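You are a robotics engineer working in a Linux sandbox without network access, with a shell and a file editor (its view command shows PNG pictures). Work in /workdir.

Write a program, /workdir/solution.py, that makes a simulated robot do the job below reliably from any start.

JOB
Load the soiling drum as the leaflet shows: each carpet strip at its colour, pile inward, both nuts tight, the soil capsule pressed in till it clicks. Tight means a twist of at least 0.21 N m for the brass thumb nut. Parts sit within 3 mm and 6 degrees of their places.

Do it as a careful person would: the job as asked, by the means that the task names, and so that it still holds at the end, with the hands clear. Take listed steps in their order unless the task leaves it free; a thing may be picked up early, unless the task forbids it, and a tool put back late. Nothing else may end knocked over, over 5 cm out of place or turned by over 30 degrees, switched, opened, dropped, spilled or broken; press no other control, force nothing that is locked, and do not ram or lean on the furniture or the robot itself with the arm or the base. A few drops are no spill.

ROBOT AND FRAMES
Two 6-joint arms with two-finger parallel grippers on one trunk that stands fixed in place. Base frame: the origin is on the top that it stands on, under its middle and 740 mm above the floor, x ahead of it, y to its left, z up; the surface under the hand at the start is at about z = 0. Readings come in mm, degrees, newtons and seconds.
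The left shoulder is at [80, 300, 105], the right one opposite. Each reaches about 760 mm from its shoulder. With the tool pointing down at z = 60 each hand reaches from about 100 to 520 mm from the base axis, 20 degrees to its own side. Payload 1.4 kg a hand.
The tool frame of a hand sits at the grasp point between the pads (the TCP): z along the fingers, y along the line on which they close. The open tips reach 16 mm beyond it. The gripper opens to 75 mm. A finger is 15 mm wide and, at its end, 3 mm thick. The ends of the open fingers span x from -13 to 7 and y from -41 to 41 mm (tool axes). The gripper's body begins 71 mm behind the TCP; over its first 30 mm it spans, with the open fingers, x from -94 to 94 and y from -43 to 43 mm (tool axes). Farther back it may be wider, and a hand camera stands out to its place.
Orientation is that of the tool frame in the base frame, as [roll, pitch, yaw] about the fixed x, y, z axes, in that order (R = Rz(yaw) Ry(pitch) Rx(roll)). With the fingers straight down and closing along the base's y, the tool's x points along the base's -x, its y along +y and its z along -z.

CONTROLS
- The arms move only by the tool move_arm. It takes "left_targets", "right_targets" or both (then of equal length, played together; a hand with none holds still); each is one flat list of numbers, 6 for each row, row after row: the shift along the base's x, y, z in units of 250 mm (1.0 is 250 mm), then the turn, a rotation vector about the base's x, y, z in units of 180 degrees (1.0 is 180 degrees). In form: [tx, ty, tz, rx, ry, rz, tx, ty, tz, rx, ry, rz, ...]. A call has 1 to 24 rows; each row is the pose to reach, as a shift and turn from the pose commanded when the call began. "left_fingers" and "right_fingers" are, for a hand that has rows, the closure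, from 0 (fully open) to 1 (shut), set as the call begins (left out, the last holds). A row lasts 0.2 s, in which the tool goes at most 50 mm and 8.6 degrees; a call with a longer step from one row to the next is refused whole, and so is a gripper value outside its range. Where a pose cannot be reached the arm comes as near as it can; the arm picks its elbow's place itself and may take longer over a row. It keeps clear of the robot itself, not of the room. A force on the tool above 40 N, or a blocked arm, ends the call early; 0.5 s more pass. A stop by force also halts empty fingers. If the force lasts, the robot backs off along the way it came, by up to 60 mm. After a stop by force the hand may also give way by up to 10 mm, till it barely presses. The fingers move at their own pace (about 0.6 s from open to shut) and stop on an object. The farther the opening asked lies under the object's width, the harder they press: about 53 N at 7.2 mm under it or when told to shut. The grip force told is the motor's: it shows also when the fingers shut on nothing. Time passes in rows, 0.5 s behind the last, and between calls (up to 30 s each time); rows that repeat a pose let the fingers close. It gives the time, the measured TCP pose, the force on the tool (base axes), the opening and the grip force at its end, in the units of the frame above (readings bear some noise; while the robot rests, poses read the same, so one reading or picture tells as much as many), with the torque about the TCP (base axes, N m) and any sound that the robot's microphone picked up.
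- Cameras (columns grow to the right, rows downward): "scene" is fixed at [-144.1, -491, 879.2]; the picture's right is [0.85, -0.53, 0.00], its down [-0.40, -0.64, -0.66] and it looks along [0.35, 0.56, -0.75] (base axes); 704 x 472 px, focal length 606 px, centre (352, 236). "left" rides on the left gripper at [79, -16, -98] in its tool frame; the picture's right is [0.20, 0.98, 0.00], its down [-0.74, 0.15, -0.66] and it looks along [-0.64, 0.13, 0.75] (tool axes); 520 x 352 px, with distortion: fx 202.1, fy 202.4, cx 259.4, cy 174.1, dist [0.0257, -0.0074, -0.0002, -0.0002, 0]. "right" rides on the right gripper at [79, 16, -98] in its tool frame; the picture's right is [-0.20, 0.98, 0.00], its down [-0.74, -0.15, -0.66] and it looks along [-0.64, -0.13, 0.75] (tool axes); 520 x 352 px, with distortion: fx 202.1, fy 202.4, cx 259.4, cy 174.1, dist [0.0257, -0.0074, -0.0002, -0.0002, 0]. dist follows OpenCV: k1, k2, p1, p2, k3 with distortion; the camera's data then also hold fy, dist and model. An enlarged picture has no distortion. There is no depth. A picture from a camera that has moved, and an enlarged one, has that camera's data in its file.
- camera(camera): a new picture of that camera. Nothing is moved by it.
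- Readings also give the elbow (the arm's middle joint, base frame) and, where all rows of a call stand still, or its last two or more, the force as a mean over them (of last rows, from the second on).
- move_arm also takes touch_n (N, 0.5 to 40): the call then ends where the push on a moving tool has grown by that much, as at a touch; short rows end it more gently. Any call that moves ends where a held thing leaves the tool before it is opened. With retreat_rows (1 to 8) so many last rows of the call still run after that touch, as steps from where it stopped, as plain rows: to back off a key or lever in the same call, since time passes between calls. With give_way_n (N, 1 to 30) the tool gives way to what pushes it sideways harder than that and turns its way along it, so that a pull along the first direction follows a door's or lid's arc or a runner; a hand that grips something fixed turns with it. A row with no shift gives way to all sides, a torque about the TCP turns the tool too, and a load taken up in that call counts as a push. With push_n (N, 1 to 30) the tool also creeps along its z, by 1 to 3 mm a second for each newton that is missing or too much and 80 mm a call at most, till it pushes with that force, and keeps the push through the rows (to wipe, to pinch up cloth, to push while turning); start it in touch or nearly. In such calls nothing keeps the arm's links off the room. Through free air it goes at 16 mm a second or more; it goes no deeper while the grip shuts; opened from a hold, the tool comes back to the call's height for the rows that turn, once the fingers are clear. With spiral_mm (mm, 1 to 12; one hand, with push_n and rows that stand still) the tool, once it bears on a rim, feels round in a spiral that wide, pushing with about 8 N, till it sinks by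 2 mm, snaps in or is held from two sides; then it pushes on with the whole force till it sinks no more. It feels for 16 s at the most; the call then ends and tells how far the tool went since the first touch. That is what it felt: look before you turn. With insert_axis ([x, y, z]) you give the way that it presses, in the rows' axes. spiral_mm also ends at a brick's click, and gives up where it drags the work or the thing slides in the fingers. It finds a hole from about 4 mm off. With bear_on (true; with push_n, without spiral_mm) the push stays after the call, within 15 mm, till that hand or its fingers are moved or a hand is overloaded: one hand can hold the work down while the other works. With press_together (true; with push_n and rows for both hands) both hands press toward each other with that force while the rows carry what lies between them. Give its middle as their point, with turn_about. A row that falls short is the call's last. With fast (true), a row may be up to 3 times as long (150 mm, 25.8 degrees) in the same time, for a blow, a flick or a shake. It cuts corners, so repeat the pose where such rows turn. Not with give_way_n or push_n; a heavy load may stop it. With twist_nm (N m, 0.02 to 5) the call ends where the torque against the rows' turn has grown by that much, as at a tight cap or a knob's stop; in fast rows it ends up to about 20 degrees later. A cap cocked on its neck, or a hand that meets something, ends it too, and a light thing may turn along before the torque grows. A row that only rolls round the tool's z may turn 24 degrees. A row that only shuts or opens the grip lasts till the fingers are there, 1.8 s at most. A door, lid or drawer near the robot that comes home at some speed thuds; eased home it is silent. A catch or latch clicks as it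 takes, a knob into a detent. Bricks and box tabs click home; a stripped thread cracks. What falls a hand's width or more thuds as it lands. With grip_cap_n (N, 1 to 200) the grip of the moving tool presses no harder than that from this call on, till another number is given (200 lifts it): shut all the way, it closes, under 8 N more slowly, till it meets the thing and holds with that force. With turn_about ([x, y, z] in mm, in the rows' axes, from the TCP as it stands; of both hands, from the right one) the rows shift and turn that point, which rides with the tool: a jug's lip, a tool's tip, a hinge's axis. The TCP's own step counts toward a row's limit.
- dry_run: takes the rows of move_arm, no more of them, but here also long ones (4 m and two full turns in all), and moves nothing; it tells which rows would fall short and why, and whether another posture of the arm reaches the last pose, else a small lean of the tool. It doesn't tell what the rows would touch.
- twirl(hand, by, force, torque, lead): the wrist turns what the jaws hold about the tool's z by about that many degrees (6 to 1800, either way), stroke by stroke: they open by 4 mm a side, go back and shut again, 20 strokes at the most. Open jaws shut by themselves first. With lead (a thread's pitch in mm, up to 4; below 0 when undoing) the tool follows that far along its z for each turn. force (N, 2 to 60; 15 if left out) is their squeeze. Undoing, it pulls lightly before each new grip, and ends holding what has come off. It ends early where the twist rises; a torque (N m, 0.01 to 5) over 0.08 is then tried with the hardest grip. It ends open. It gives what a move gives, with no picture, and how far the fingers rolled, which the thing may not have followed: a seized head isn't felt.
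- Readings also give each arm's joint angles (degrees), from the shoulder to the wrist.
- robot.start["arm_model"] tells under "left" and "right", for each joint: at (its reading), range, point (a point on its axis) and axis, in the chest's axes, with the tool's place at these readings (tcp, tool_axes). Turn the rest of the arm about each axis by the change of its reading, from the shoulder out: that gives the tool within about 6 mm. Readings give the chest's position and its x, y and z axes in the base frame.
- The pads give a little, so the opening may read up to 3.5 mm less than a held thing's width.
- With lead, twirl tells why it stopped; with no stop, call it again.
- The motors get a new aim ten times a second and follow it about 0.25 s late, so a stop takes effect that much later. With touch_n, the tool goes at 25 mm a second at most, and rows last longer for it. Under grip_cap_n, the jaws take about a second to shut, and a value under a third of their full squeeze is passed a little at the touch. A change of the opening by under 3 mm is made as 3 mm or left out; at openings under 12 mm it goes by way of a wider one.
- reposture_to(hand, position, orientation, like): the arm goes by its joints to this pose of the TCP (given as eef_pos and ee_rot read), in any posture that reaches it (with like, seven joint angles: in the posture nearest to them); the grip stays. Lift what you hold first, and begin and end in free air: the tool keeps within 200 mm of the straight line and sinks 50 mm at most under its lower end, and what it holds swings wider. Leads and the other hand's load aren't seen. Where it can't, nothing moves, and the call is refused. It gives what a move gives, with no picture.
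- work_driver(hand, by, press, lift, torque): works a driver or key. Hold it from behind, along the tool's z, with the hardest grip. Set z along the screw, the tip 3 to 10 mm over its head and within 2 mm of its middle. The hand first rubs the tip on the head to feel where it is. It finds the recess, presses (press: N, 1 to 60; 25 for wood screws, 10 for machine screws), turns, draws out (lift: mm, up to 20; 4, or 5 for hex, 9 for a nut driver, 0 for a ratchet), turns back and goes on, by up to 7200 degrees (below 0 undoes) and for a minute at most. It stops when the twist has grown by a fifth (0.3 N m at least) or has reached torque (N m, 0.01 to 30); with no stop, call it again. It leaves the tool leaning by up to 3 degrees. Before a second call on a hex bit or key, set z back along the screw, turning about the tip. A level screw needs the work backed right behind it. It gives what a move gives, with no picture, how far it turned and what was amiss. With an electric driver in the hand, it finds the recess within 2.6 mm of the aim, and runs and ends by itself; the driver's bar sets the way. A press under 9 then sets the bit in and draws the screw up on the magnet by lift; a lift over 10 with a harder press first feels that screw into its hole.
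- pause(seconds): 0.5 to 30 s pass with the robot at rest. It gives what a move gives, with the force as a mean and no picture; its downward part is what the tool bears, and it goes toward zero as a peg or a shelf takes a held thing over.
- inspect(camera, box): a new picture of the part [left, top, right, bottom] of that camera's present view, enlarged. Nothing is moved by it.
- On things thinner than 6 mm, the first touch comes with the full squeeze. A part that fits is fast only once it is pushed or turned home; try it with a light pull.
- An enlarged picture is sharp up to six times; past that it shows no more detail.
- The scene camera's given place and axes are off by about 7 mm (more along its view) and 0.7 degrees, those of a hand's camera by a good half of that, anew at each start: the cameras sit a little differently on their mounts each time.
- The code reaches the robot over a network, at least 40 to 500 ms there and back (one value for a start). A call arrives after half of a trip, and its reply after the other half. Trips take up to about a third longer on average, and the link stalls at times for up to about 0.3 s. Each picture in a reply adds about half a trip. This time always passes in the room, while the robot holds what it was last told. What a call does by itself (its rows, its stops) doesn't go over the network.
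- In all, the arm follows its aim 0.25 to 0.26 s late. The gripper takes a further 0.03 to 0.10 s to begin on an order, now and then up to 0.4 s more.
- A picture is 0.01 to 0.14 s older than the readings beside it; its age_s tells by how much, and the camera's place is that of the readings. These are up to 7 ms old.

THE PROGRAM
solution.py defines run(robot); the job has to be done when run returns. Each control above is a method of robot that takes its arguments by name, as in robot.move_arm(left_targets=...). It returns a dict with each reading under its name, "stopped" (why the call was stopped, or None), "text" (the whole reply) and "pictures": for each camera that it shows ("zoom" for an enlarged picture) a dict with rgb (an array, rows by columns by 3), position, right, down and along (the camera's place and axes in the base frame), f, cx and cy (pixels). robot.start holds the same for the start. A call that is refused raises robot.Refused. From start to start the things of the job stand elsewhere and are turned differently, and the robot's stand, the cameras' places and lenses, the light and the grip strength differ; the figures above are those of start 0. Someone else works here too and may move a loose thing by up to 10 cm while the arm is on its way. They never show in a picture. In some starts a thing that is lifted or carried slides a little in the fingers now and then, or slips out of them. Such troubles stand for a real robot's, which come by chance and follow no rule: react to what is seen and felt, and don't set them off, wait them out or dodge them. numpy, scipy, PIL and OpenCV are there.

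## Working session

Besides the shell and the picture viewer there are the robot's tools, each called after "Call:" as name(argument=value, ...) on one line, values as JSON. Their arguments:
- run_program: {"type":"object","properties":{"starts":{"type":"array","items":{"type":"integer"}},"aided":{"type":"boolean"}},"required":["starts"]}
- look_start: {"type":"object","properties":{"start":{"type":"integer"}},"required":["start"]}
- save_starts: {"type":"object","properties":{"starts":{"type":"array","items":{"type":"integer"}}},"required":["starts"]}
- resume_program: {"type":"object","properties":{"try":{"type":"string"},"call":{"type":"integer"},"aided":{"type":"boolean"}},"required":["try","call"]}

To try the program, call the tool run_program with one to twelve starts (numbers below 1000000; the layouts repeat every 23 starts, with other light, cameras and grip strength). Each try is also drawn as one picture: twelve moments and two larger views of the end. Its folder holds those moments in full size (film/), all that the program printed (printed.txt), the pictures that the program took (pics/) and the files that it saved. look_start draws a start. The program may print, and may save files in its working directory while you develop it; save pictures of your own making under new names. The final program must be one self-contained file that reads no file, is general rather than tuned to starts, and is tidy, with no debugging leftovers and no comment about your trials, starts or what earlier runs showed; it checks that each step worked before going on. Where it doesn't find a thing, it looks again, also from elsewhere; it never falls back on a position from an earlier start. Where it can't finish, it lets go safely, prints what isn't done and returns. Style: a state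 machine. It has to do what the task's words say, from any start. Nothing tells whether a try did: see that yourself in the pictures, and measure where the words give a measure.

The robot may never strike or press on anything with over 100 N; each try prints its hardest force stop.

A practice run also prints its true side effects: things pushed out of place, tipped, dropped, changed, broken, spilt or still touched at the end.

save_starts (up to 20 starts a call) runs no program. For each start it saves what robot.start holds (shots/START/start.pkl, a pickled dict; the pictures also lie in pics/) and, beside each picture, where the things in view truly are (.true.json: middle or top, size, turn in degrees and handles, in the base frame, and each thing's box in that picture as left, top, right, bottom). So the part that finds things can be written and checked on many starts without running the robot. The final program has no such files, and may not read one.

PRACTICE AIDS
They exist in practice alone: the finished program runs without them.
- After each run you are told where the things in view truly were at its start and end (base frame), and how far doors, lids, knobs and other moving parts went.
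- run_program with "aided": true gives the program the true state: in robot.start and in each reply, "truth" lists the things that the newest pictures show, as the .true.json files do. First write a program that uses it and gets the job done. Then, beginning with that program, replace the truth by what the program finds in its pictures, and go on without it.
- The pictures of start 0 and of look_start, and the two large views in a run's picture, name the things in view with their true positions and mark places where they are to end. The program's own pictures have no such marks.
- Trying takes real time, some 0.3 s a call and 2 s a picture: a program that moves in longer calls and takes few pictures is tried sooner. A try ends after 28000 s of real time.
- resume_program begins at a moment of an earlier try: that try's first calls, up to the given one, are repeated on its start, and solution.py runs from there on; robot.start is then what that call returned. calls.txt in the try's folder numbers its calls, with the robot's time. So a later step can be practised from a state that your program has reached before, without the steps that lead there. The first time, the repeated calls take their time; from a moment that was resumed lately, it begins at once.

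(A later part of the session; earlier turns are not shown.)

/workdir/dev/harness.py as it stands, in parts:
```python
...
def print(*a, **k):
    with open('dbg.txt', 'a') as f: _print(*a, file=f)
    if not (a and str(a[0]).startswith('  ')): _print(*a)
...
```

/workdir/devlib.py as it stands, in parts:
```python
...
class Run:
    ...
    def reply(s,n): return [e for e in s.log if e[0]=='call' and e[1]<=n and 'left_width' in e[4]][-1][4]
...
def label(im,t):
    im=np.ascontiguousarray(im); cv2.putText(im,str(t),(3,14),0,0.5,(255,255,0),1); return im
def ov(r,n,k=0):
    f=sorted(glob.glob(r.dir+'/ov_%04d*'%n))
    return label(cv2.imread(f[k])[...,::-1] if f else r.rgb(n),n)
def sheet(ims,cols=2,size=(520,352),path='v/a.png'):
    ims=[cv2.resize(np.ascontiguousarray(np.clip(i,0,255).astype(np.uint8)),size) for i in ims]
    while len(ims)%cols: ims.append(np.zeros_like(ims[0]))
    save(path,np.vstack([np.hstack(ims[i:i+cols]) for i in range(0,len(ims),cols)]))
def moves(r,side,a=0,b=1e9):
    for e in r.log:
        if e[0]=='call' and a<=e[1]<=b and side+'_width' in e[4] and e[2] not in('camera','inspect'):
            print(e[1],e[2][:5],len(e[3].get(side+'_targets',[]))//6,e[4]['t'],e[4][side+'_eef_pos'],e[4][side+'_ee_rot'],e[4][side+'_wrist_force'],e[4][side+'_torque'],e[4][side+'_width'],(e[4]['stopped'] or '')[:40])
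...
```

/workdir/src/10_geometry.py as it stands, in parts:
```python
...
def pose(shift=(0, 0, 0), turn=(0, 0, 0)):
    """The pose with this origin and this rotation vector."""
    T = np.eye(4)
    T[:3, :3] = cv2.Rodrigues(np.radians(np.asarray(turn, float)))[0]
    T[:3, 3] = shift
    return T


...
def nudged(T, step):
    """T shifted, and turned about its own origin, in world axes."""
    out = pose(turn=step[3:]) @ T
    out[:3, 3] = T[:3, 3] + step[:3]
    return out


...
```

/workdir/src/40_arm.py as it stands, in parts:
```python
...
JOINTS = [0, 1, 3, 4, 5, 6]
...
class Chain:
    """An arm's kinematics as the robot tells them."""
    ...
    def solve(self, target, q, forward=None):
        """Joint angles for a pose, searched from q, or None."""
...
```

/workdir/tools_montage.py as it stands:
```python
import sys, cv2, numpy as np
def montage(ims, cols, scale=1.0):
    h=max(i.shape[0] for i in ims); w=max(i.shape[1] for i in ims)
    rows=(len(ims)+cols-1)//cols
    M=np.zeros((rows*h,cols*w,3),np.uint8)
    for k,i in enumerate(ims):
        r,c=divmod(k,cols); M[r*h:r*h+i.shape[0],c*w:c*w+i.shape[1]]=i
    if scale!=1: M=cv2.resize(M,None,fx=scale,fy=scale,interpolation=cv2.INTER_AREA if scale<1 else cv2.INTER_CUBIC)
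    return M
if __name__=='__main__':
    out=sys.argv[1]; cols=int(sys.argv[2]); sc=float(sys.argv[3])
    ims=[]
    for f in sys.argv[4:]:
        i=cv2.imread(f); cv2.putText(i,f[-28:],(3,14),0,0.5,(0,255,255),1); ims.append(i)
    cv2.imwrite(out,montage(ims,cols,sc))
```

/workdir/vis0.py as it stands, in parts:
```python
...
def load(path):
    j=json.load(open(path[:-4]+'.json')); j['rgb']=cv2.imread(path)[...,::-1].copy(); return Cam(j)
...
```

```bash
cd /workdir; for s in 3 7 11 18; do echo "=== $s"; grep -v '] stopped' runs/025_start$s/dbg.txt | sed -n '/== find tumbler/,$p' | cut -c1-150 | head -90; done
```

```text
=== 3
  [203 321s] == find tumbler
  [208 330s] fit tumbler [ 215.5  -236.62   -1.08   -0.17    0.3    23.52] [-0.2   0.1  -1.08] 45 0.88
  [208 330s] == pick tumbler
  [212 336s] fit tumbler [ 213.08 -234.65   -1.06   -0.15    0.14   23.49] [-1.43  2.78 -1.06] 55 0.98
  [214 338s] fit tumbler [ 213.48 -234.19   -1.02   -0.24    0.     23.04] [ 0.55  0.26 -1.02] 50 1.0
  [218 344s] take tumbler 42.2 [-0.24 -0.31 -0.8  -0.4   0.01 -0.09]
  [219 345s] == place tumbler
  [222 350s] drum right [ 0.44 -2.34 -0.5  -0.04  0.18 -0.09] 116 0.78 0.39
  [223 350s] held [ 0.71  0.97  0.25 -0.18  0.2   0.81] 0.86 0.41511112813168466 42.2
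  [229 360s] lag [-0.8 -0.7 -1.4] [ -0.5    1.32  12.81  -0.12   0.19 -28.95]
  [231 364s] == check tumbler
  [235 373s] drum left [ 0.41  0.42  0.21 -0.09 -0.06  0.1 ] 142 0.88 0.28
  [236 373s] fit tumbler [292.9   95.9    5.32   0.07  -0.08 -22.87] [-0.61 -2.25 -0.68] 22 0.39
tumbler, check: it is not in its place
  [236 373s] == find tumbler
  [241 381s] fit tumbler [ 184.02 -118.3    -0.07    0.06   -0.    -48.69] [ 9.51 -0.29 -0.07] 8 0.17
  [248 389s] fit tumbler [116.03 -52.34  -0.12  -0.03   0.02  52.44] [-7.6  11.03 -0.12] 8 0.13
  [253 395s] fit tumbler [185.22 -96.31  -0.11   0.04   0.02  -3.82] [ 3.49 14.3  -0.11] 7 0.12
tumbler, find: it is not found
  [259 407s] == recover tumbler
  [262 412s] == check tumbler
  [265 417s] drum left [-0.31  0.2  -0.04 -0.02  0.02  0.03] 140 0.86 0.28
  [266 417s] fit tumbler [292.47  95.79   4.96   0.     0.07 -21.57] [-1.05 -2.31 -1.04] 26 0.46
tumbler, check: it is not in its place
  [266 417s] == find tumbler
  [271 424s] fit tumbler [ 183.24 -117.1    -0.01   -0.01    0.06  -47.09] [ 9.37  1.63 -0.01] 5 0.1
  [278 432s] fit tumbler [131.19 -59.38  -0.01  -0.07  -0.05 -25.49] [ 7.81  3.88 -0.01] 3 0.06
  [283 438s] fit tumbler [184.48 -96.66  -0.1    0.01  -0.    -4.43] [ 3.19 14.13 -0.1 ] 6 0.11
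tumbler, find: it is not found
  [289 450s] == recover tumbler
  [292 455s] == check tumbler
  [295 459s] drum left [ 0.16  0.07  0.12 -0.18 -0.09 -0.07] 143 0.88 0.27
  [296 459s] fit tumbler [292.68  95.83   5.03   0.05   0.07 -22.72] [-0.84 -2.29 -0.97] 23 0.41
tumbler, check: it is not in its place
  [296 459s] == stop tumbler
Not done: tumbler, seal ring, lid, thumb nut 1, thumb nut 2, soil capsule
real 741 s cpu 14 s calls 298 robot 464 s
=== 7
  [199 300s] == find tumbler
  [204 308s] fit tumbler [ 192.09 -230.33    0.18   -0.23    0.08    3.77] [-7.31 -8.67  0.18] 29 1.0
  [213 321s] fit tumbler [ 192.48 -230.4    -0.56   -0.09    0.14    3.81] [ 1.7   0.41 -0.56] 47 0.98
  [213 321s] == pick tumbler
  [217 329s] fit tumbler [ 193.2  -230.8     0.22   -0.23    0.08    3.54] [ 0.69 -0.44  0.22] 56 0.98
  [219 330s] fit tumbler [ 193.75 -230.66    0.29   -0.28    0.22    3.37] [0.56 0.1  0.29] 43 0.93
  [223 336s] take tumbler 42.0 [ 0.42  0.09 -0.01 -0.1  -0.14  0.02]
  [224 337s] == place tumbler
  [227 342s] drum right [ 0.02 -1.15  0.19  0.16  0.07  0.05] 128 0.81 0.29
  [228 342s] held [-0.34 -0.27 -0.32 -0.27  0.67 -0.09] 0.88 0.3898234821726855 42.0
  [234 351s] lag [ 0.4  1.1 -2.1] [-1.3   0.18  8.69 -0.44  0.73 90.04]
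  [236 355s] == check tumbler
  [240 364s] drum left [ 0.27  0.24  0.24 -0.09  0.07 -0.1 ] 151 0.94 0.31
  [241 364s] fit tumbler [285.09 109.34   4.32   0.02   0.21 -29.02] [-2.29 -1.94 -1.68] 29 0.53
tumbler, check: it is not in its place
  [241 364s] == find tumbler
  [250 375s] fit tumbler [110.11 -71.05   0.05   0.01  -0.    11.13] [ 8.85 10.06  0.05] 5 0.09
tumbler, find: it is not found
  [262 393s] == recover tumbler
  [265 397s] == check tumbler
  [268 401s] drum left [ 0.11  0.07  0.17 -0.16  0.05  0.  ] 148 0.92 0.3
  [269 401s] fit tumbler [285.49 109.05   3.32  -0.21   0.31 -31.41] [-1.88 -2.23 -2.68] 32 0.59
  [269 401s] == secure tumbler
  [269 401s] == find seal ring
  [275 408s] fit seal ring [375.1  531.55  -0.46   0.37  -0.35   2.56] [-0.12  0.   -0.46] 115 0.96
  [275 408s] == pick seal ring
  [279 415s] fit seal ring [375.22 529.51   1.37   0.45  -0.04   2.55] [ 0.03 -2.04  1.37] 102 0.85
  [281 416s] fit seal ring [375.72 529.45   2.04   0.62  -0.03   2.56] [ 0.5  -0.07  2.04] 98 0.82
  [285 422s] take seal ring 9.7 [-1.4  -0.09 -2.55 -0.08  0.1   0.19]
  [286 423s] == place seal ring
  [289 430s] drum left [ 1.42  0.74  0.29  0.04 -0.09 -0.06] 174 0.75 0.24
  [290 430s] held [ 2.86  2.89  1.89  0.96 -0.05  0.  ] 0.66 0.46962325961543444 9.7
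  [294 434s] drum left [-0.32 -0.83  0.25 -0.01  0.14  0.03] 141 0.59 0.21
  [295 434s] held [ 0.41 -0.38  0.57 -0.33  0.03  0.  ] 0.69 0.5813444872348971 9.7
  [298 438s] aim [   0.19    0.94   86.95    0.08   -0.07 -130.35]
  [299 439s] lag 4.539688933331959 [ 0.3 -0.3  4.2]
  [300 439s] held [-0.05  0.19 -0.21 -0.04 -0.14 -0.  ] 0.53 0.599636143606233 9.7
  [302 444s] == check seal ring
  [305 447s] drum left [-0.99  0.6  -0.18  0.15  0.11 -0.28] 78 0.74 0.32
  [305 447s] check [-0.3   1.   -1.16 -0.03 -0.01  0.  ] 0.5595238095238095
  [305 447s] == secure seal ring
  [305 447s] == find lid
  [310 454s] fit lid [ 349.63 -156.      0.82   -0.36    0.33   -0.16] [-4.51 -1.74  0.82] 210 0.91 1.0
  [310 454s] == pick lid
  [314 460s] fit lid [ 353.25 -153.69    0.86   -0.55    0.17   -0.13] [3.62 2.32 0.04] 178 0.91 1.0
  [316 462s] fit lid [ 353.85 -154.39    0.93   -0.55    0.24   -0.24] [ 0.6  -0.7   0.07] 160 0.8 1.0
  [319 466s] take lid 35.5 [ 0.81  1.07 -1.26  0.5  -0.07  0.15]
  [320 467s] == place lid
  [321 467s] held right [ 0.2  -0.53 -0.21 -0.92  0.1   0.04] 0.73 [0.34 0.34] 35.5
  [321 467s]    at [  62.93 -268.52    6.17   -1.49    2.34    1.23]
  [324 473s] drum left [-0.92  1.36 -1.37  0.18  0.13 -0.06] 152 0.73 0.27
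  [327 478s] held left [-0.84  2.   -1.69  0.04 -0.06 -0.  ] 0.66 [0.3  0.24] 35.3
  [327 478s]    at [ -0.23  -0.32 136.31  -1.22  -0.21   0.23]
  [331 482s] held left [-0.05 -0.48  0.66  0.14 -0.13 -0.  ] 0.65 [0.32 0.24] 35.3
  [331 482s]    at [ -0.67  -1.05 125.19   0.04  -0.15   0.05]
  [331 482s] holes [-0.59 -1.05  3.14 -0.74 -1.05  3.24]
  [334 484s] held left [-0.12 -0.16 -0.38  0.02  0.04  0.  ] 0.62 [0.31 0.25] 35.3
  [334 484s]    at [  1.07  -0.67 128.73   0.35  -0.07  -0.17]
  [334 484s] holes [ 0.81 -0.67  6.2   1.33 -0.67  7.27]
  [337 486s] held left [ 0.32  0.04  0.07 -0.08 -0.07 -0.  ] 0.65 [0.31 0.24] 35.3
  [337 486s]    at [  0.91  -0.09 124.75  -0.35   0.09  -0.14]
  [337 486s] holes [ 0.69 -0.09  3.28  1.12 -0.09  2.22]
  [340 489s] held left [ 0.45 -0.15 -0.09  0.05 -0.02  0.  ] 0.64 [0.32 0.25] 35.3
  [340 489s]    at [  0.59  -0.71 126.38   0.12  -0.11   0.27]
  [340 489s] holes [ 1.   -0.71  4.2   0.18 -0.72  4.56]
  [343 492s] held left [-0.02 -0.32  1.04  0.04  0.02 -0.  ] 0.63 [0.31 0.24] 35.3
  [343 492s]    at [ -0.11  -2.1  121.37  -0.09  -0.49   0.33]
  [343 492s] lag [-0.6 -1.9  1.4] [ 0.39 -2.1  -0.49 -0.6  -2.1  -0.77]
  [345 494s] held left [-0.5   0.13  0.1   0.14  0.02 -0.  ] 0.62 [0.32 0.25] 35.3
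  [345 494s]    at [ -0.01  -2.25 121.48   0.13  -0.4    0.17]
  [345 494s] lag [0.  1.8 6. ] [ 0.26 -2.25 -0.72 -0.27 -2.25 -0.32]
  [347 495s] held left [ 0.36 -0.39  0.18 -0.32 -0.    0.  ] 0.67 [0.3  0.24] 35.3
  [347 495s]    at [ -0.11  -1.96 121.36  -0.05  -0.41   0.17]
  [347 495s] lag [-0.2  0.1  6.6] [ 0.15 -1.95 -0.56 -0.37 -1.96 -0.72]
   [348] right hand out of reach, approached as far as the arm can: row 1 (row 1: the arm would meet the other arm; short by 4.0 mm and 0.0 degrees)
  [349 496s] held left [ 0.06 -0.1   0.22 -0.01  0.03  0.  ] 0.63 [0.32 0.25] 35.3
  [349 496s]    at [ -0.12  -1.93 121.39  -0.06  -0.38   0.16]
  [349 496s] lag [-1.8 -4.4  3.6] [ 0.12 -1.93 -0.52 -0.36 -1.93 -0.71]
  [351 498s] held left [-1.32 -1.5  -0.1  -3.24  2.77  0.  ] 0.65 [0.31 0.25] 35.5
  [351 498s]    at [  1.19   0.07 117.41  -2.66   2.27  -1.04]
  [351 498s] lag [-0.8 -0.5  4.2] [-0.3   0.18 -0.54  2.68 -0.03 -8.63]
  [353 499s] held left [ 1.72 -4.52 -1.16 -2.38  1.84 -0.  ] 0.24 [0.61 0.5 ] 35.3
  [353 499s]    at [ 12.96   2.5  106.28  -2.15   0.79   0.68]
lid, place: it is not seen in the hand
  [353 499s] == recover lid
  [355 502s] == place lid
  [356 502s] held right [ 2.04  1.45 -2.76 -2.84  2.6   0.11] 0.37 [0.62 0.67] 35.3
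  [356 502s]    at [ 12.62   7.16 115.5   -4.05   3.04   0.82]
  [357 502s] drum left [-0.11 -0.38 -0.42 -0.05  0.08 -0.13] 127 0.62 0.3
  [360 505s] held left [-5.38 -4.06  2.07 -1.85  2.44 -0.  ] 0.3 [0.62 0.47] 35.3
=== 11
  [207 320s] == find tumbler
  [212 328s] fit tumbler [ 213.18 -234.36   -0.43   -0.07    0.24   22.78] [-0.29  0.18 -0.43] 46 0.92
  [212 328s] == pick tumbler
  [216 334s] fit tumbler [ 211.55 -234.56   -0.18   -0.32   -0.03   22.57] [-1.58  0.45 -0.18] 57 0.98
  [218 336s] fit tumbler [ 211.6  -234.83   -0.11   -0.13   -0.18   22.43] [-0.05 -0.27 -0.11] 51 0.98
  [221 340s] take tumbler 42.3 [-0.95 -0.41 -0.94  0.16  0.28 -0.3 ]
  [222 342s] == place tumbler
  [225 348s] drum right [ 2.21 -1.14  0.87  0.07  0.17 -0.12] 129 0.81 0.31
  [226 348s] held [ 1.03  0.33  0.26 -1.47  0.23 -0.  ] 0.86 0.4591425174385076 42.3
  [232 358s] lag [-1.  -0.4 -1.6] [  0.5   -0.65  12.87  -1.43   0.56 -30.07]
  [234 361s] == check tumbler
  [238 371s] drum left [ 0.24 -0.07  0.17 -0.21 -0.04  0.02] 146 0.91 0.3
  [239 371s] fit tumbler [304.45 123.85   3.73   0.06   0.16 -29.93] [ 2.75 -1.14 -2.27] 30 0.55
tumbler, check: it is not in its place
  [239 371s] == find tumbler
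  [244 378s] fit tumbler [174.62 -51.08   0.01  -0.    -0.   -47.32] [7.85 6.12 0.01] 3 0.06
tumbler, find: it is not found
  [260 402s] == recover tumbler
  [263 407s] == check tumbler
  [266 411s] drum left [ 0.18  0.11  0.11 -0.28 -0.01 -0.  ] 149 0.93 0.3
  [267 411s] fit tumbler [304.35 123.75   3.8   -0.09   0.1  -29.88] [ 2.65 -1.24 -2.2 ] 32 0.58
  [267 411s] == secure tumbler
  [267 411s] == find seal ring
  [273 418s] fit seal ring [314.67 589.26  -0.4    0.34   0.03   2.31] [-0.3 -0.1 -0.4] 85 0.92
  [273 418s] == pick seal ring
  [277 425s] fit seal ring [316.93 588.87  -0.22   0.36   0.05   2.87] [ 2.25 -0.49 -0.22] 100 0.83
  [279 426s] fit seal ring [317.28 588.96  -0.18   0.49  -0.08   2.59] [ 0.35  0.08 -0.18] 99 0.88
  [282 431s] take seal ring 9.6 [-1.16  1.1  -0.42  0.28 -0.    0.02]
  [283 432s] == place seal ring
  [286 438s] drum left [ 0.21  0.41  0.28  0.12 -0.1  -0.11] 164 0.71 0.23
  [287 438s] held [ 3.65 -0.44  0.04  0.51 -0.3  -0.  ] 0.72 0.48948507240357586 9.6
  [295 447s] drum left [-0.21 -1.29  0.43 -0.27  0.12  0.02] 131 0.55 0.25
  [296 447s] held [-0.08 -0.37  0.32 -0.21  0.17 -0.  ] 0.72 0.5325243782429437 9.6
  [299 451s] aim [  0.43  -0.41  87.65  -0.14  -0.27 -78.59]
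  [301 454s] lag 2.494092567813297 [ 0.7 -0.5  3.4]
  [302 454s] held [-0.03  0.04 -0.19 -0.12  0.07  0.  ] 0.48 0.673517322317928 9.6
  [304 458s] == check seal ring
  [307 462s] drum left [ 0.06  0.61 -0.66 -0.05 -0.34  0.12] 84 0.77 0.31
  [307 462s] check [ 0.02  0.19 -1.32  0.25  0.1  -0.  ] 0.5930232558139535
  [307 462s] == secure seal ring
  [307 462s] == find lid
  [314 469s] fit lid [ 364.44 -126.67    0.45   -0.34    0.29   -0.66] [-4.   -1.92  0.45] 208 0.9 1.0
  [314 469s] == pick lid
  [318 476s] fit lid [ 364.83 -128.32    0.05   -0.56    0.35   -1.  ] [ 0.42 -1.64 -0.4 ] 168 0.87 1.0
  [320 477s] fit lid [ 364.64 -129.08    0.13   -0.45    0.37   -1.11] [-0.18 -0.77  0.08] 156 0.78 1.0
  [326 485s] take lid 35.7 [-0.41  0.1  -1.52  0.08  0.06  0.17]
  [327 486s] == place lid
  [328 486s] held right [ 0.95  0.18  1.11 -0.6   0.03 -0.03] 0.71 [0.37 0.37] 35.7
  [328 486s]    at [  57.45 -257.59    6.83   -1.91    2.3    -0.08]
  [331 492s] drum left [-1.73  1.69 -1.47  0.18  0.52 -0.37] 150 0.72 0.29
  [334 497s] held left [-2.89  1.84 -0.56  0.06 -0.61  0.  ] 0.64 [0.29 0.24] 35.7
  [334 497s]    at [ -2.79  -1.63 133.95  -0.78  -0.67   0.42]
  [338 501s] held left [ 1.12 -0.45 -0.14  0.14  0.02  0.  ] 0.62 [0.29 0.24] 35.7
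  [338 501s]    at [  3.3   -0.23 128.7    0.28  -0.21  -0.27]
  [338 501s] holes [ 2.89 -0.23  6.28  3.7  -0.24  7.12]
  [341 503s] held left [ 0.74 -0.07 -0.21 -0.01  0.05  0.  ] 0.61 [0.31 0.25] 35.7
  [341 503s]    at [  1.13  -0.09 123.64  -0.09   0.2    0.16]
  [341 503s] holes [ 1.37 -0.09  1.77  0.9  -0.09  1.51]
  [344 506s] held left [ 0.07 -0.26 -0.09  0.01  0.01  0.  ] 0.61 [0.31 0.25] 35.7
  [344 506s]    at [ -0.41   0.29 125.53  -0.07   0.09  -0.05]
  [344 506s] holes [-0.48  0.29  3.64 -0.33  0.29  3.42]
  [346 508s] held left [-0.38  0.73  0.24  0.07 -0.15 -0.  ] 0.64 [0.31 0.25] 35.7
  [346 508s]    at [ -0.95  -0.04 115.3   -0.08   0.01  -0.12]
  [346 508s] lag [ 0.9  1.6 -2.5] [-1.13 -0.04 -6.57 -0.77 -0.04 -6.83]
  [348 511s] held left [-0.09  0.27  0.58  0.08  0.14 -0.  ] 0.63 [0.36 0.28] 35.7
  [348 511s]    at [-0.57  0.08 94.64  0.59 -0.23 -0.02]
  [348 511s] lag 1.9818715771168343 [ 0.5  2.4 -1.1] [ -0.6    0.08 -28.25  -0.54   0.07 -26.48]
  [350 514s] == check lid
  [352 519s] drum left [ 0.21  0.3  -0.08  0.02 -0.05  0.08] 118 0.57 0.3
  [352 519s] check [-0.59 -0.09  0.19  0.1  -0.2   0.  ] 0.7464788732394366
  [352 519s] == secure lid
  [352 519s] == find thumb nut 1
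  [356 523s] fit thumb nut 1 [ 114.37 -109.53    0.79   -0.23   -0.06   -0.17] [-0.17  6.26  0.79] 66 0.72
  [356 523s] == pick thumb nut 1
  [360 530s] fit thumb nut 1 [ 109.68 -109.4     1.47    0.02    0.01   -0.57] [-4.69  0.12  1.47] 72 0.78
  [362 532s] fit thumb nut 1 [ 109.54 -109.35    2.37    0.07    0.04   -0.57] [-0.14  0.04  2.37] 67 0.73
  [367 539s] take thumb nut 1 26.7 [-0.01 -0.76  1.34  0.18 -0.02  0.12]
  [368 540s] == place thumb nut 1
  [371 546s] drum left [-0.48  1.27  0.48  0.75  0.06 -0.46] 134 0.52 0.27
  [372 546s] held [-0.22  0.62 -0.89  0.9   0.34  0.  ] 0.68 0.49411303411496604 26.7
  [375 550s] aim [-0.37 -0.07 -0.32  0.08  0.04 -0.13]
  [377 553s] lag 8.340478276908726 [-1.   0.5 -0.6]
  [378 554s] wiggle [-0.38  0.5  -3.14  0.51  0.3   0.29] [-1.6  0.8 -0.1]
  [379 555s] wiggle [-0.17  0.89 -4.64  0.2   0.39  0.23] [ 0.7 -1.5 -0.6]
  [380 557s] lag -0.018378014114432517 [ 0.1 -0.8  1.2]
  [381 557s] held [-0.06 -0.17 -0.13 -0.03  0.46  0.  ] 0.72 0.47876186349482974 26.7
  [381 557s] now [ -0.56   0.49 111.85  -0.07   0.68  33.44]
  [383 560s] == check thumb nut 1
thumb nut 1, check: a pose is out of the left arm's reach
  [384 562s] == recover thumb nut 1
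=== 18
  [197 323s] == find tumbler
  [210 346s] fit tumbler [ 129.47 -183.67   -0.56   -0.11    0.13   24.78] [ 1.57  1.11 -0.56] 53 0.98
  [210 346s] == pick tumbler
tumbler, pick: a place is out of the right arm's reach
  [210 346s] == recover tumbler
   [213] right hand out of reach, approached as far as the arm can: row 3 (row 3: joint 4 at its end (1 is at the shoulder); short by 5.0 mm and 0.0 d
  [213 351s] == find tumbler
  [217 354s] fit tumbler [ 129.47 -183.63   -0.67   -0.12    0.12   24.65] [ 1.9   1.06 -0.67] 53 0.96
  [217 354s] == pick tumbler
tumbler, pick: a place is out of the right arm's reach
  [217 354s] == recover tumbler
   [220] right hand out of reach, approached as far as the arm can: row 3 (row 3: joint 4 at its end (1 is at the shoulder); short by 5.0 mm and 0.0 d
  [220 359s] == find tumbler
  [224 362s] fit tumbler [ 129.01 -183.64   -0.66   -0.09    0.12   24.76] [ 0.88  0.88 -0.66] 53 0.96
  [224 362s] == pick tumbler
tumbler, pick: a place is out of the right arm's reach
  [224 362s] == recover tumbler
tumbler, recover: a line is out of the right arm's reach
  [226 366s] == recover tumbler
tumbler, recover: a line is out of the right arm's reach
  [228 369s] == stop tumbler
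Not done: tumbler, seal ring, lid, thumb nut 1, thumb nut 2, soil capsule
real 563 s cpu 12 s calls 230 robot 373 s
```

```bash
cd /workdir && rm -f v/a.png && python3 -c "
from devlib import *
a=Run('025_start3'); b=Run('025_start7'); c=Run('025_start11')
sheet([ov(a,236),ov(b,241),ov(b,340),ov(b,343),ov(b,353),cv2.imread(sorted(glob.glob(b.dir+'/film/*'))[-2])[...,::-1]],2,(760,520))
moves(b,'right',324,356); moves(b,'left',322,324)
print(b.reply(348)['text'])
moves(c,'left',380,395)
"
```

```text
325 move_ 8 475.4 [362.2, -161.5, 176.2] [177.7, 22.5, -136.9] [-1.2, -0.3, -3.2] [-0.01, 0.02, 0.01] 35.5 
326 move_ 10 478.0 [295.8, 100.6, 175.9] [179.6, 24.0, -137.1] [2.3, 3.4, -0.6] [-0.05, 0.06, 0.04] 35.3 
328 move_ 2 479.4 [297.1, 99.7, 163.1] [178.9, 24.0, -137.7] [1.3, 2.6, -1.5] [-0.03, 0.03, 0.01] 35.3 
329 move_ 2 480.4 [297.2, 100.3, 166.2] [178.4, 24.7, -138.1] [1.0, 2.4, -1.9] [-0.03, 0.01, 0.02] 35.3 
330 move_ 2 481.5 [295.9, 99.6, 164.2] [178.6, 24.7, -137.8] [-1.7, -2.4, -4.4] [0.01, 0.02, 0.02] 35.3 
332 move_ 2 483.0 [297.2, 99.6, 166.8] [178.5, 25.0, -138.0] [-0.6, -1.1, -3.7] [0.0, 0.0, -0.01] 35.3 
333 move_ 2 484.0 [298.3, 99.4, 167.7] [178.4, 24.8, -138.2] [-1.3, -1.9, -3.8] [0.01, -0.01, 0.01] 35.3 
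335 move_ 2 485.4 [297.5, 100.4, 167.0] [178.3, 24.9, -138.2] [-0.2, 0.2, -2.4] [-0.01, 0.01, 0.01] 35.3 
336 move_ 2 486.4 [297.0, 100.9, 163.8] [178.7, 24.2, -137.9] [0.3, -1.5, -3.6] [-0.02, 0.02, 0.03] 35.3 
338 move_ 2 487.8 [297.2, 101.1, 162.4] [178.7, 24.2, -137.9] [0.8, 1.3, -2.9] [-0.02, 0.03, 0.02] 35.3 
339 move_ 2 488.9 [296.5, 100.2, 165.8] [178.5, 24.7, -137.6] [1.8, 3.1, -0.9] [-0.03, 0.01, 0.0] 35.3 
341 move_ 5 490.9 [296.0, 98.8, 160.1] [178.8, 24.7, -137.5] [-0.3, -0.3, -0.2] [0.1, 0.01, 0.02] 35.3 stopped in row 5 (right hand): the force
342 move_ 4 492.3 [295.0, 99.6, 159.7] [178.9, 24.8, -137.3] [-0.6, -1.9, 1.4] [-0.05, 0.01, 0.05] 35.3 
344 move_ 2 493.7 [296.3, 98.9, 159.7] [178.8, 24.8, -137.6] [0.0, 1.8, 6.0] [-0.23, 0.03, -0.02] 35.3 
346 move_ 2 495.2 [295.5, 99.7, 159.4] [178.7, 24.9, -137.6] [-0.2, 0.1, 6.6] [-0.22, 0.01, 0.04] 35.3 
348 move_ 2 496.4 [295.3, 99.9, 159.2] [178.7, 24.9, -137.6] [-1.8, -4.4, 3.6] [-0.27, -0.01, 0.0] 35.3 
350 move_ 2 497.7 [297.8, 103.1, 155.3] [178.3, 25.4, -139.0] [-0.8, -0.5, 4.2] [-0.45, 0.01, -0.13] 35.5 
352 move_ 2 499.1 [306.3, 108.0, 144.5] [178.3, 29.8, -137.4] [2.1, 2.0, 2.8] [-0.25, -0.06, -0.13] 35.3 
354 pause 0 500.6 [306.4, 108.0, 144.5] [178.3, 29.8, -137.4] [1.0, 1.8, 3.3] [-0.25, -0.1, -0.2] 35.3 
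355 move_ 4 502.0 [307.0, 107.1, 155.4] [178.5, 27.7, -137.3] [1.2, -1.0, -4.3] [0.0, -0.15, -0.19] 35.3 
322 move_ 13 470.9 [249.1, 208.1, 238.8] [-178.3, 30.5, 116.9] [-0.6, 0.4, -1.0] [0.0, 0.0, 0.01] 15.8 
323 move_ 5 472.9 [248.8, 207.2, 239.2] [-178.2, 30.8, 116.6] [-0.9, 0.3, 0.4] [0.03, -0.01, -0.04] 75.0 
t: 496.4
left_eef_pos: [248.8, 207.3, 239.2]
left_ee_rot: [-178.2, 30.8, 116.6]
left_wrist_force: [0.3, 0.2, -0.1]
left_torque: [-0.02, -0.01, 0.0]
left_width: 75.0
left_gripper_force: 0.0
left_joint angles: [15.6, -19.6, 0.0, 94.9, 84.2, 66.4, -44.0]
left_elbow: [-6.0, 318.0, 354.0]
right_eef_pos: [295.3, 99.9, 159.2]
right_ee_rot: [178.7, 24.9, -137.6]
right_wrist_force: [-1.8, -4.4, 3.6]
right_torque: [-0.27, -0.01, 0.0]
right_width: 35.3
right_gripper_force: 58.9
right_joint angles: [60.2, 32.1, 0.0, 56.1, 67.5, 96.1, 16.2]
right_elbow: [139.9, -161.1, 329.1]
right hand out of reach, approached as far as the arm can: row 1 (row 1: the arm would meet the other arm; short by 4.0 mm and 0.0 degrees)
right joints allow a turn about the tool's z of: [100.0, 0.0]
chest position: [-0.0, -0.1, 105.0]
chest axes: [[1.0, 0.0, 0.0001], [0.0, 1.0, 0.0], [-0.0001, 0.0, 1.0]]
head pan, tilt: [13.4, 59.2]
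380 move_ 3 556.8 [297.8, 202.1, 136.1] [178.5, 5.2, 129.5] [0.1, -0.8, 1.2] [0.02, 0.04, 0.0] 26.7 
382 move_ 3 558.4 [297.4, 202.0, 131.0] [178.0, 5.3, 129.2] [0.5, 0.3, -0.8] [-0.16, 0.33, 0.01] 27.0 
383 move_ 5 560.2 [299.0, 201.3, 130.9] [177.7, 5.6, 129.3] [0.4, 0.0, -0.2] [0.04, 0.01, -0.01] 36.9 
384 move_ 3 561.5 [302.0, 200.4, 162.9] [177.2, 6.7, 129.2] [-0.3, -0.1, -0.2] [-0.02, -0.04, 0.02] 36.9 
385 pause 0 562.6 [302.0, 200.4, 162.9] [177.2, 6.7, 129.2] [-0.9, -0.1, -0.6] [0.0, 0.03, -0.03] 36.9 
386 move_ 5 564.5 [302.0, 200.3, 162.9] [177.3, 6.7, 129.2] [0.2, 0.3, -0.4] [0.0, -0.01, 0.01] 45.0 
387 move_ 4 566.0 [303.4, 199.7, 192.7] [177.2, 6.9, 129.3] [-0.3, 0.5, -1.1] [-0.03, -0.01, 0.0] 45.0 
388 pause 0 567.1 [303.2, 199.2, 192.6] [177.2, 6.9, 129.2] [-0.6, 0.2, -1.1] [0.0, -0.01, -0.05] 45.0 
389 move_ 5 568.9 [303.2, 199.3, 192.4] [177.2, 6.5, 129.2] [-0.4, 0.6, -1.3] [-0.01, 0.01, -0.01] 52.8 
390 pause 0 570.1 [303.2, 199.3, 192.4] [177.2, 6.5, 129.2] [-0.5, -0.3, -0.9] [-0.01, -0.02, 0.0] 52.8 
391 move_ 5 572.0 [303.3, 199.4, 192.4] [177.2, 6.6, 129.2] [0.6, 0.4, -0.6] [0.0, -0.02, -0.01] 60.9 
392 pause 0 573.1 [303.3, 199.4, 192.4] [177.2, 6.6, 129.2] [-0.3, 0.1, -0.3] [0.0, -0.01, -0.03] 60.9 
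393 move_ 5 575.0 [303.5, 199.1, 192.3] [177.2, 6.6, 129.2] [-0.2, 1.0, -0.1] [-0.01, -0.02, -0.02] 69.0 
394 move_ 11 577.9 [221.1, 345.9, 202.4] [176.3, 18.1, -161.8] [0.4, -0.8, 1.4] [0.0, 0.02, -0.02] 69.0 
```

View /workdir/v/a.png

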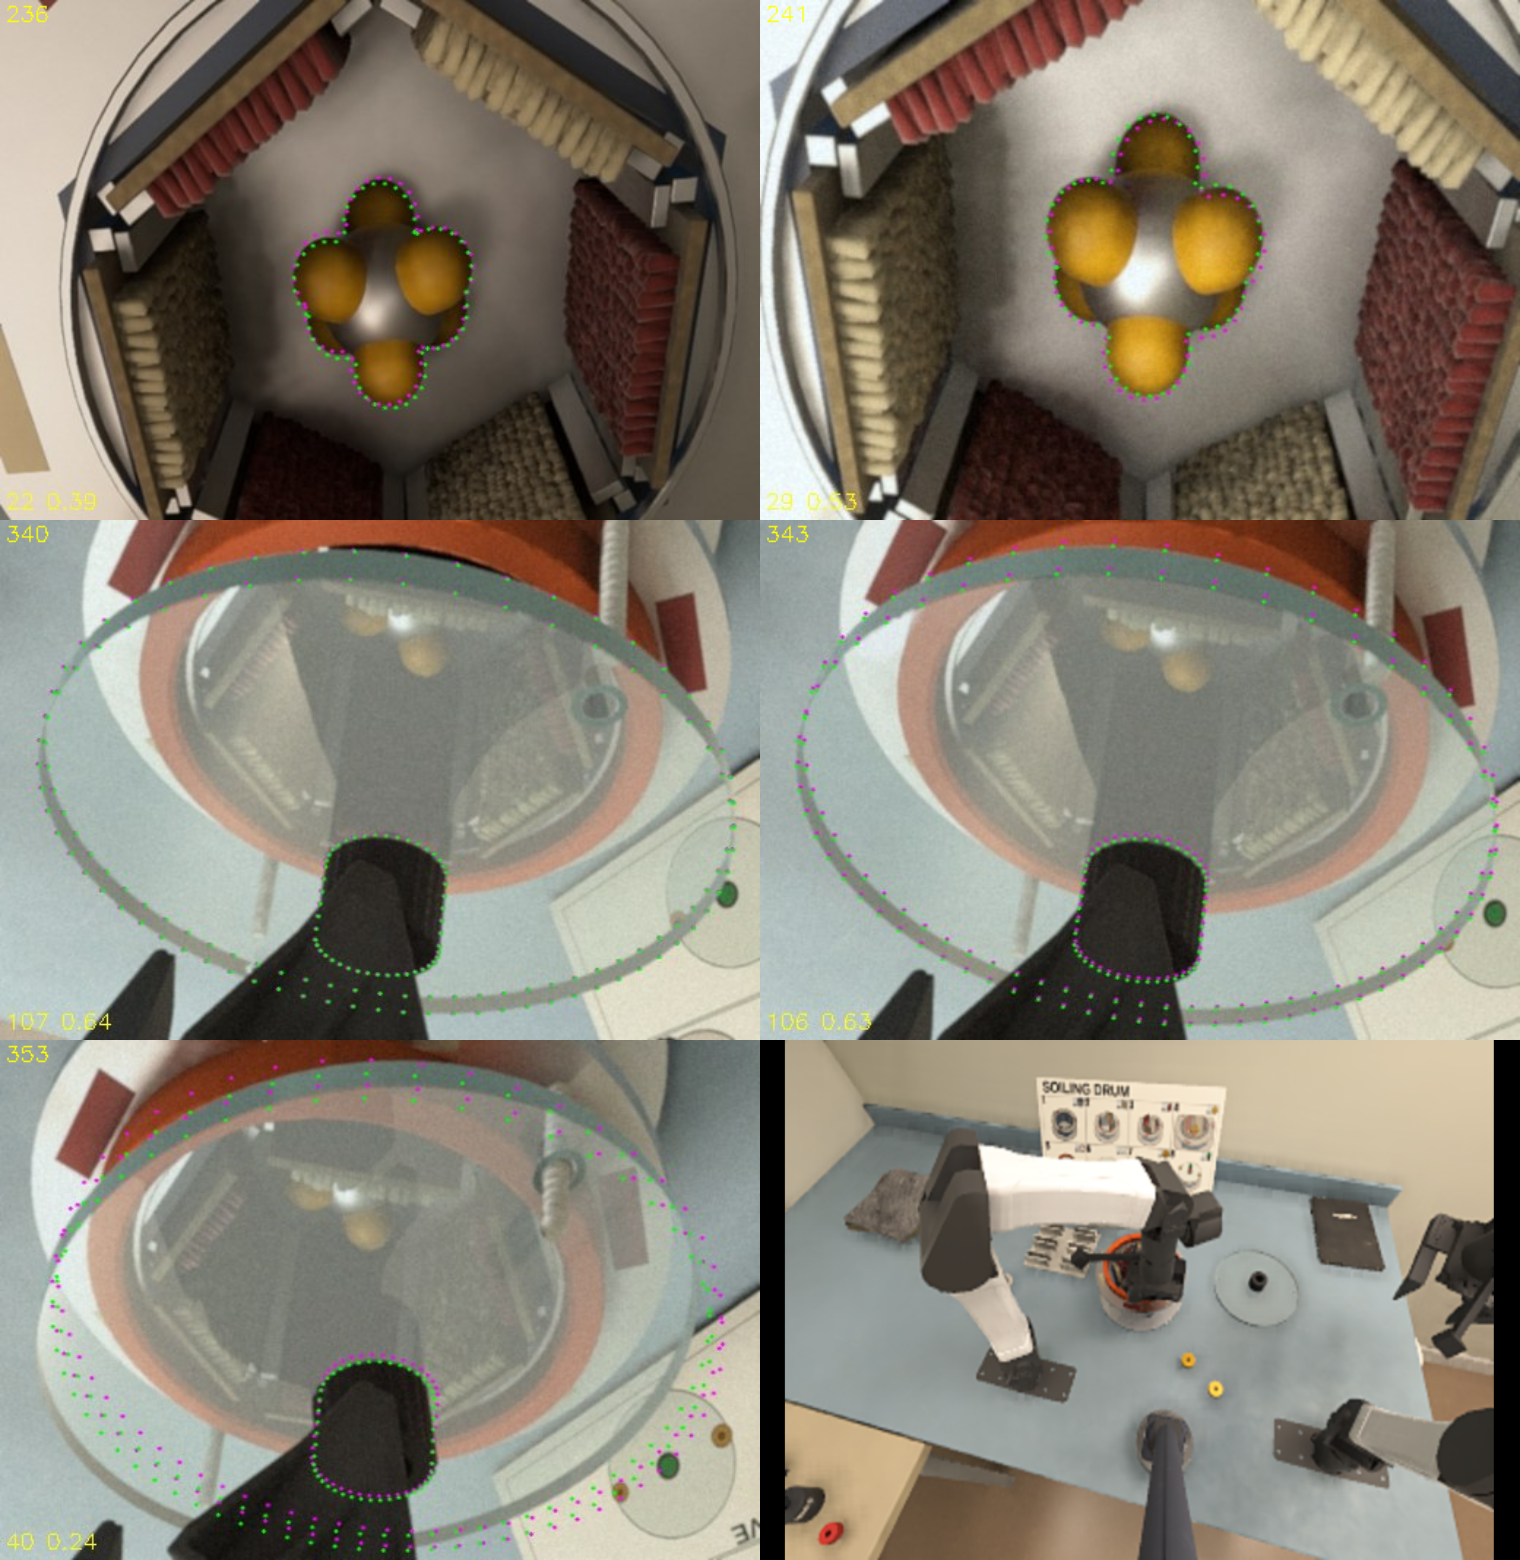

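```bash
cd /workdir && cat > t7.py <<'E'
from devlib import *
import sys
def lags(name,side,a,b):
    r=Run(name)
    job=None
    st=pickle.load(open('/workdir/shots/2/start.pkl','rb'))
    ch=Chain(st['arm_model'][side],np.array(st['chest position']))
    cmd=None
    for e in r.log:
        if e[0]=='call' and e[2]=='move_arm' and side+'_targets' in e[3]:
            rep=e[4]
            T=pose(rep[side+'_eef_pos'],Rotation.from_euler('xyz',rep[side+'_ee_rot'],degrees=True).as_rotvec(degrees=True))
            q0=np.array(rep[side+'_joint angles'])[JOINTS]; q=ch.solve(T,q0)
            row=np.array(e[3][side+'_targets'][-6:])*([250]*3+[180]*3)
            if cmd is None or rep['stopped']: cmd=T.copy(); flag='reset'
            else: cmd=nudged(cmd,row); flag=''
            qc=ch.solve(cmd,q0)
            if a<=e[1]<=b and q is not None and qc is not None:
                print(e[1],'dcmd',np.round(qc-pc,2) if flag=='' else flag,'dq',np.round(q-pq,2),'lag',np.round(qc-q,2))
            pc,pq=qc,q
lags(sys.argv[1],sys.argv[2],int(sys.argv[3]),int(sys.argv[4]))
E
python3 t7.py 025_start7 right 310 342; echo;  python3 t7.py 025_start11 right 222 234; python3 t7.py 025_start11 right 330 350
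```

```text
311 dcmd [-15.65  21.6   -8.97 -20.28  -6.26 -11.38] dq [-15.01  21.86  -9.38 -19.87  -5.72 -11.11] lag [-0.08 -0.59  1.34 -0.88 -0.27  0.29]
312 dcmd [-0. -0.  0. -0. -0. -0.] dq [-0.28  0.16 -0.35  0.03 -0.47  0.04] lag [ 0.2  -0.75  1.68 -0.91  0.2   0.25]
313 dcmd [  0.12   0.06  16.43 -16.57   0.1    0.23] dq [  0.51  -0.43  17.06 -16.82   0.21   0.4 ] lag [-0.2  -0.27  1.06 -0.65  0.09  0.08]
315 dcmd [ 0.    2.62  4.02 -6.65 -0.11  0.06] dq [-0.1   2.28  4.17 -6.69  0.07  0.13] lag [-0.1   0.07  0.91 -0.61 -0.09  0.01]
317 dcmd [-0.06  0.92  1.31 -2.   -0.2  -0.09] dq [ 0.02  0.97  1.23 -1.75 -0.05 -0.04] lag [-0.18  0.03  1.   -0.86 -0.24 -0.04]
318 dcmd [-0.01  1.19  2.59 -4.   -0.11  0.01] dq [-0.21  1.29  2.65 -4.26 -0.32  0.04] lag [ 0.01 -0.08  0.93 -0.6  -0.03 -0.06]
319 dcmd [ 0.  0. -0.  0.  0.  0.] dq [-0.02  0.    0.19 -0.33 -0.2  -0.09] lag [ 0.03 -0.08  0.75 -0.27  0.17  0.03]
320 dcmd [-0.07 -1.42 -2.8   4.23 -0.03 -0.06] dq [-0.09 -0.76 -1.33  4.73  0.08 -0.08] lag [ 0.05 -0.73 -0.72 -0.78  0.06  0.05]
325 dcmd [ -0.51  -1.48 -29.51  31.07  -0.2   -0.47] dq [ -0.33  -1.68 -30.05  31.04  -0.13  -0.4 ] lag [-0.13 -0.53 -0.18 -0.75 -0.   -0.03]
326 dcmd [ 38.26  30.87 -41.55   7.22  17.02  35.87] dq [ 38.27  31.89 -43.28   8.63  16.68  35.68] lag [-0.14 -1.55  1.54 -2.16  0.34  0.17]
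328 dcmd [-0.33 -2.51  6.14 -4.54 -0.75  0.28] dq [-0.42 -2.01  6.42 -4.59 -0.6   0.14] lag [-0.04 -2.06  1.26 -2.11  0.2   0.31]
329 dcmd [-0.02 -0.89  1.04 -0.96 -0.03  0.12] dq [-0.04 -0.66  0.51 -0.63 -0.14  0.23] lag [-0.02 -2.29  1.79 -2.44  0.31  0.21]
330 dcmd [ 0.01 -0.2   0.41 -0.25  0.08 -0.09] dq [ 0.15 -0.55  1.35 -0.76  0.13 -0.13] lag [-0.16 -1.94  0.85 -1.93  0.26  0.25]
332 dcmd [-0.06  0.68 -1.31  0.74 -0.11  0.05] dq [-0.14  0.03 -0.59  0.25  0.01  0.02] lag [-0.08 -1.29  0.13 -1.43  0.13  0.28]
333 dcmd [ 0.01  0.48 -0.49  0.39 -0.1   0.02] dq [-0.19  0.47 -1.01  0.71 -0.15  0.04] lag [ 0.12 -1.28  0.65 -1.75  0.18  0.26]
335 dcmd [ 0.21  0.29  0.08 -0.03  0.12 -0.02] dq [ 0.13 -0.1   0.36 -0.37 -0.01  0.11] lag [ 0.2  -0.89  0.38 -1.41  0.31  0.13]
336 dcmd [ 0.1   0.29 -0.27  0.25  0.09 -0.1 ] dq [ 0.13  0.87 -0.82  0.73  0.12 -0.06] lag [ 0.17 -1.47  0.93 -1.89  0.29  0.09]
338 dcmd [ 0.05 -0.59  0.75 -0.51 -0.13 -0.03] dq [-0.01 -0.06  0.43 -0.37 -0.   -0.01] lag [ 0.22 -1.99  1.25 -2.03  0.17  0.07]
339 dcmd [ 0.04 -0.39  0.17 -0.11 -0.09 -0.02] dq [-0.01 -0.83  0.66 -0.4  -0.18 -0.36] lag [ 0.27 -1.55  0.76 -1.74  0.26  0.41]
341 dcmd reset dq [ 0.07 -0.91  2.79 -1.8   0.28 -0.02] lag [0. 0. 0. 0. 0. 0.]
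342 dcmd [ 0.11  0.23  0.94 -1.05 -0.23  0.42] dq [ 0.2  -0.08  0.23 -0.23  0.12 -0.01] lag [-0.09  0.31  0.7  -0.82 -0.36  0.43]

222 dcmd [-0.12 -0.96 -3.71  4.7  -0.01 -0.13] dq [-0.15 -0.41 -3.05  4.32 -0.03 -0.27] lag [ 0.17 -0.6  -0.03 -0.43  0.03  0.27]
223 dcmd [ -2.04  -1.31 -25.88  24.11  -1.35  -1.95] dq [ -2.33  -1.42 -26.35  24.75  -1.23  -2.12] lag [ 0.46 -0.49  0.44 -1.07 -0.1   0.44]
224 dcmd [ 52.92  74.37 -84.97  -0.91  36.15 102.32] dq [ 53.29  74.91 -85.98  -0.16  35.57 102.65] lag [ 0.09 -1.02  1.46 -1.82  0.49  0.11]
227 dcmd [ -0.26  -7.67  25.35 -18.13  -0.64   0.29] dq [ -0.13  -8.1   27.41 -19.56  -0.26   0.28] lag [-0.04 -0.6  -0.61 -0.38  0.11  0.12]
228 dcmd [-0.15  0.07 -1.03  0.8  -0.31  0.  ] dq [-0.21 -0.   -0.73  0.47 -0.5   0.02] lag [ 0.03 -0.52 -0.9  -0.06  0.29  0.1 ]
229 dcmd [  0.07  -1.36  13.85 -12.41   0.13   0.1 ] dq [  0.06  -1.62  13.62 -11.98   0.25   0.06] lag [ 0.04 -0.26 -0.67 -0.49  0.18  0.14]
230 dcmd [ 0.08  0.77  2.34 -3.06 -0.08  0.08] dq [ 0.01  0.57  1.73 -2.65 -0.22  0.02] lag [ 0.11 -0.06 -0.06 -0.9   0.32  0.2 ]
231 dcmd [ 0.05  0.19  0.39 -0.27  0.09  0.04] dq [-0.1   0.05  0.37 -0.51  0.05 -0.02] lag [ 0.27  0.07 -0.04 -0.66  0.36  0.26]
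232 dcmd [0.11 0.15 0.11 0.11 0.06 0.05] dq [ 0.13  0.29 -0.1   0.35  0.14  0.05] lag [ 0.25 -0.06  0.16 -0.9   0.28  0.26]
233 dcmd [ 0. -0.  0.  0. -0.  0.] dq [ 0.05 -0.19 -0.18 -0.18 -0.16  0.11] lag [ 0.2   0.12  0.35 -0.71  0.44  0.15]
234 dcmd [ -0.13   0.14 -11.6   11.44  -0.05  -0.13] dq [ -0.11   0.33 -11.57  10.92   0.05  -0.08] lag [ 0.18 -0.06  0.32 -0.2   0.35  0.11]
332 dcmd [ -0.49  -1.9  -29.31  31.25  -0.2   -0.45] dq [ -0.7   -2.17 -29.96  31.39  -0.02  -0.64] lag [-0.12 -0.98  0.26 -1.24 -0.58 -0.19]
333 dcmd [ 36.01  31.5  -40.48   6.57  15.56  32.5 ] dq [ 35.78  31.31 -39.64   6.52  14.55  32.16] lag [ 0.12 -0.78 -0.58 -1.2   0.43  0.16]
335 dcmd [-0.61 -0.22  1.64 -1.74 -0.96  0.27] dq [-0.45  0.14  0.35 -0.83 -0.48  0.62] lag [-0.05 -1.15  0.71 -2.1  -0.04 -0.2 ]
336 dcmd [-0.32 -0.62  2.39 -1.75 -0.54 -0.38] dq [-0.16 -0.49  3.78 -2.64 -0.63 -0.14] lag [-0.21 -1.28 -0.68 -1.21  0.05 -0.44]
337 dcmd [-0.12 -0.04 -1.12  0.68  0.07 -0.21] dq [-0.31  0.2  -2.53  1.47  0.3  -0.22] lag [-0.01 -1.53  0.72 -2.01 -0.18 -0.42]
339 dcmd [ 0.35 -0.18  0.82 -0.28 -0.    0.09] dq [ 0.28  0.09  0.49 -0.05  0.04  0.06] lag [ 0.06 -1.8   1.05 -2.24 -0.23 -0.39]
340 dcmd [ 0.16 -0.19  0.24 -0.18 -0.03  0.03] dq [ 0.13 -0.2   0.7  -0.57 -0.26 -0.17] lag [ 0.09 -1.79  0.59 -1.86  0.   -0.2 ]
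342 dcmd [ 0.21 -0.17 -0.24  0.27  0.29  0.27] dq [ 0.3   0.05 -0.52  0.47  0.34  0.44] lag [ 0.01 -2.02  0.87 -2.05 -0.04 -0.37]
343 dcmd [-0.07 -0.18  0.23 -0.15 -0.03 -0.11] dq [-0.02 -0.   -0.02  0.02 -0.01 -0.02] lag [-0.04 -2.2   1.12 -2.22 -0.07 -0.46]
345 dcmd [-0.03 -1.14  4.32 -3.3   0.01 -0.09] dq [-0.07 -1.06  4.12 -2.97 -0.01  0.05] lag [-0.   -2.28  1.31 -2.55 -0.05 -0.59]
347 dcmd [-0.08 -1.35  7.5  -6.27 -0.12 -0.16] dq [ 0.   -2.13  8.43 -7.03  0.01 -0.1 ] lag [-0.08 -1.5   0.38 -1.79 -0.18 -0.65]
349 dcmd [ 0. -0.  0. -0. -0. -0.] dq [ 0.03  0.08 -0.4  -0.16  0.16 -0.05] lag [-0.11 -1.58  0.79 -1.63 -0.33 -0.61]
350 dcmd [-0.07  1.93 -9.95  8.04 -0.03 -0.06] dq [ 0.02  0.36 -9.69  6.89 -0.06 -0.1 ] lag [-0.2  -0.01  0.53 -0.48 -0.31 -0.56]
```

```bash
cd /workdir && ls runs; for d in runs/001* runs/002* runs/003*; do echo $d; ls $d/pics | head -40 | tr '\n' ' '; echo; done; ls v pics | head -40
```

```text
003_start1
004_start1
005_start1
006_start1
007_start15
007_start2
007_start5
007_start9
008_start2
008_start9
009_start15
009_start2
009_start30
009_start5
010_start2
011_start2
012_start2
013_start2
014_start2
015_start2
016_start2
017_start2
018_start2
019_start2
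020_start2
021_start2
022_start2
023_start2
024_start2
025_start11
025_start18
025_start3
025_start7
runs/001*

runs/002*

runs/003_start1
000_left.json 000_left.png 000_right.json 000_right.png 000_scene.json 000_scene.png 001_zoom.json 001_zoom.png 002_zoom.json 002_zoom.png 003_zoom.json 003_zoom.png 004_zoom.json 004_zoom.png 005_zoom.json 005_zoom.png 006_zoom.json 006_zoom.png 007_zoom.json 007_zoom.png 008_zoom.json 008_zoom.png 009_zoom.json 009_zoom.png 010_zoom.json 010_zoom.png 011_zoom.json 011_zoom.png 012_zoom.json 012_zoom.png 
pics:

v:
a.png
b.png
c.pngls: cannot access 'runs/001*/pics': No such file or directory
ls: cannot access 'runs/002*/pics': No such file or directory
```

```bash
cd /workdir && rm -f v/a.png && python3 -c "
from devlib import *
fs=sorted(glob.glob('runs/003_start1/pics/0*_zoom.png'))
sheet([label(cv2.imread(f)[...,::-1],i+1) for i,f in enumerate(fs)],4,(400,270))
"
```

```text
(no output)
```

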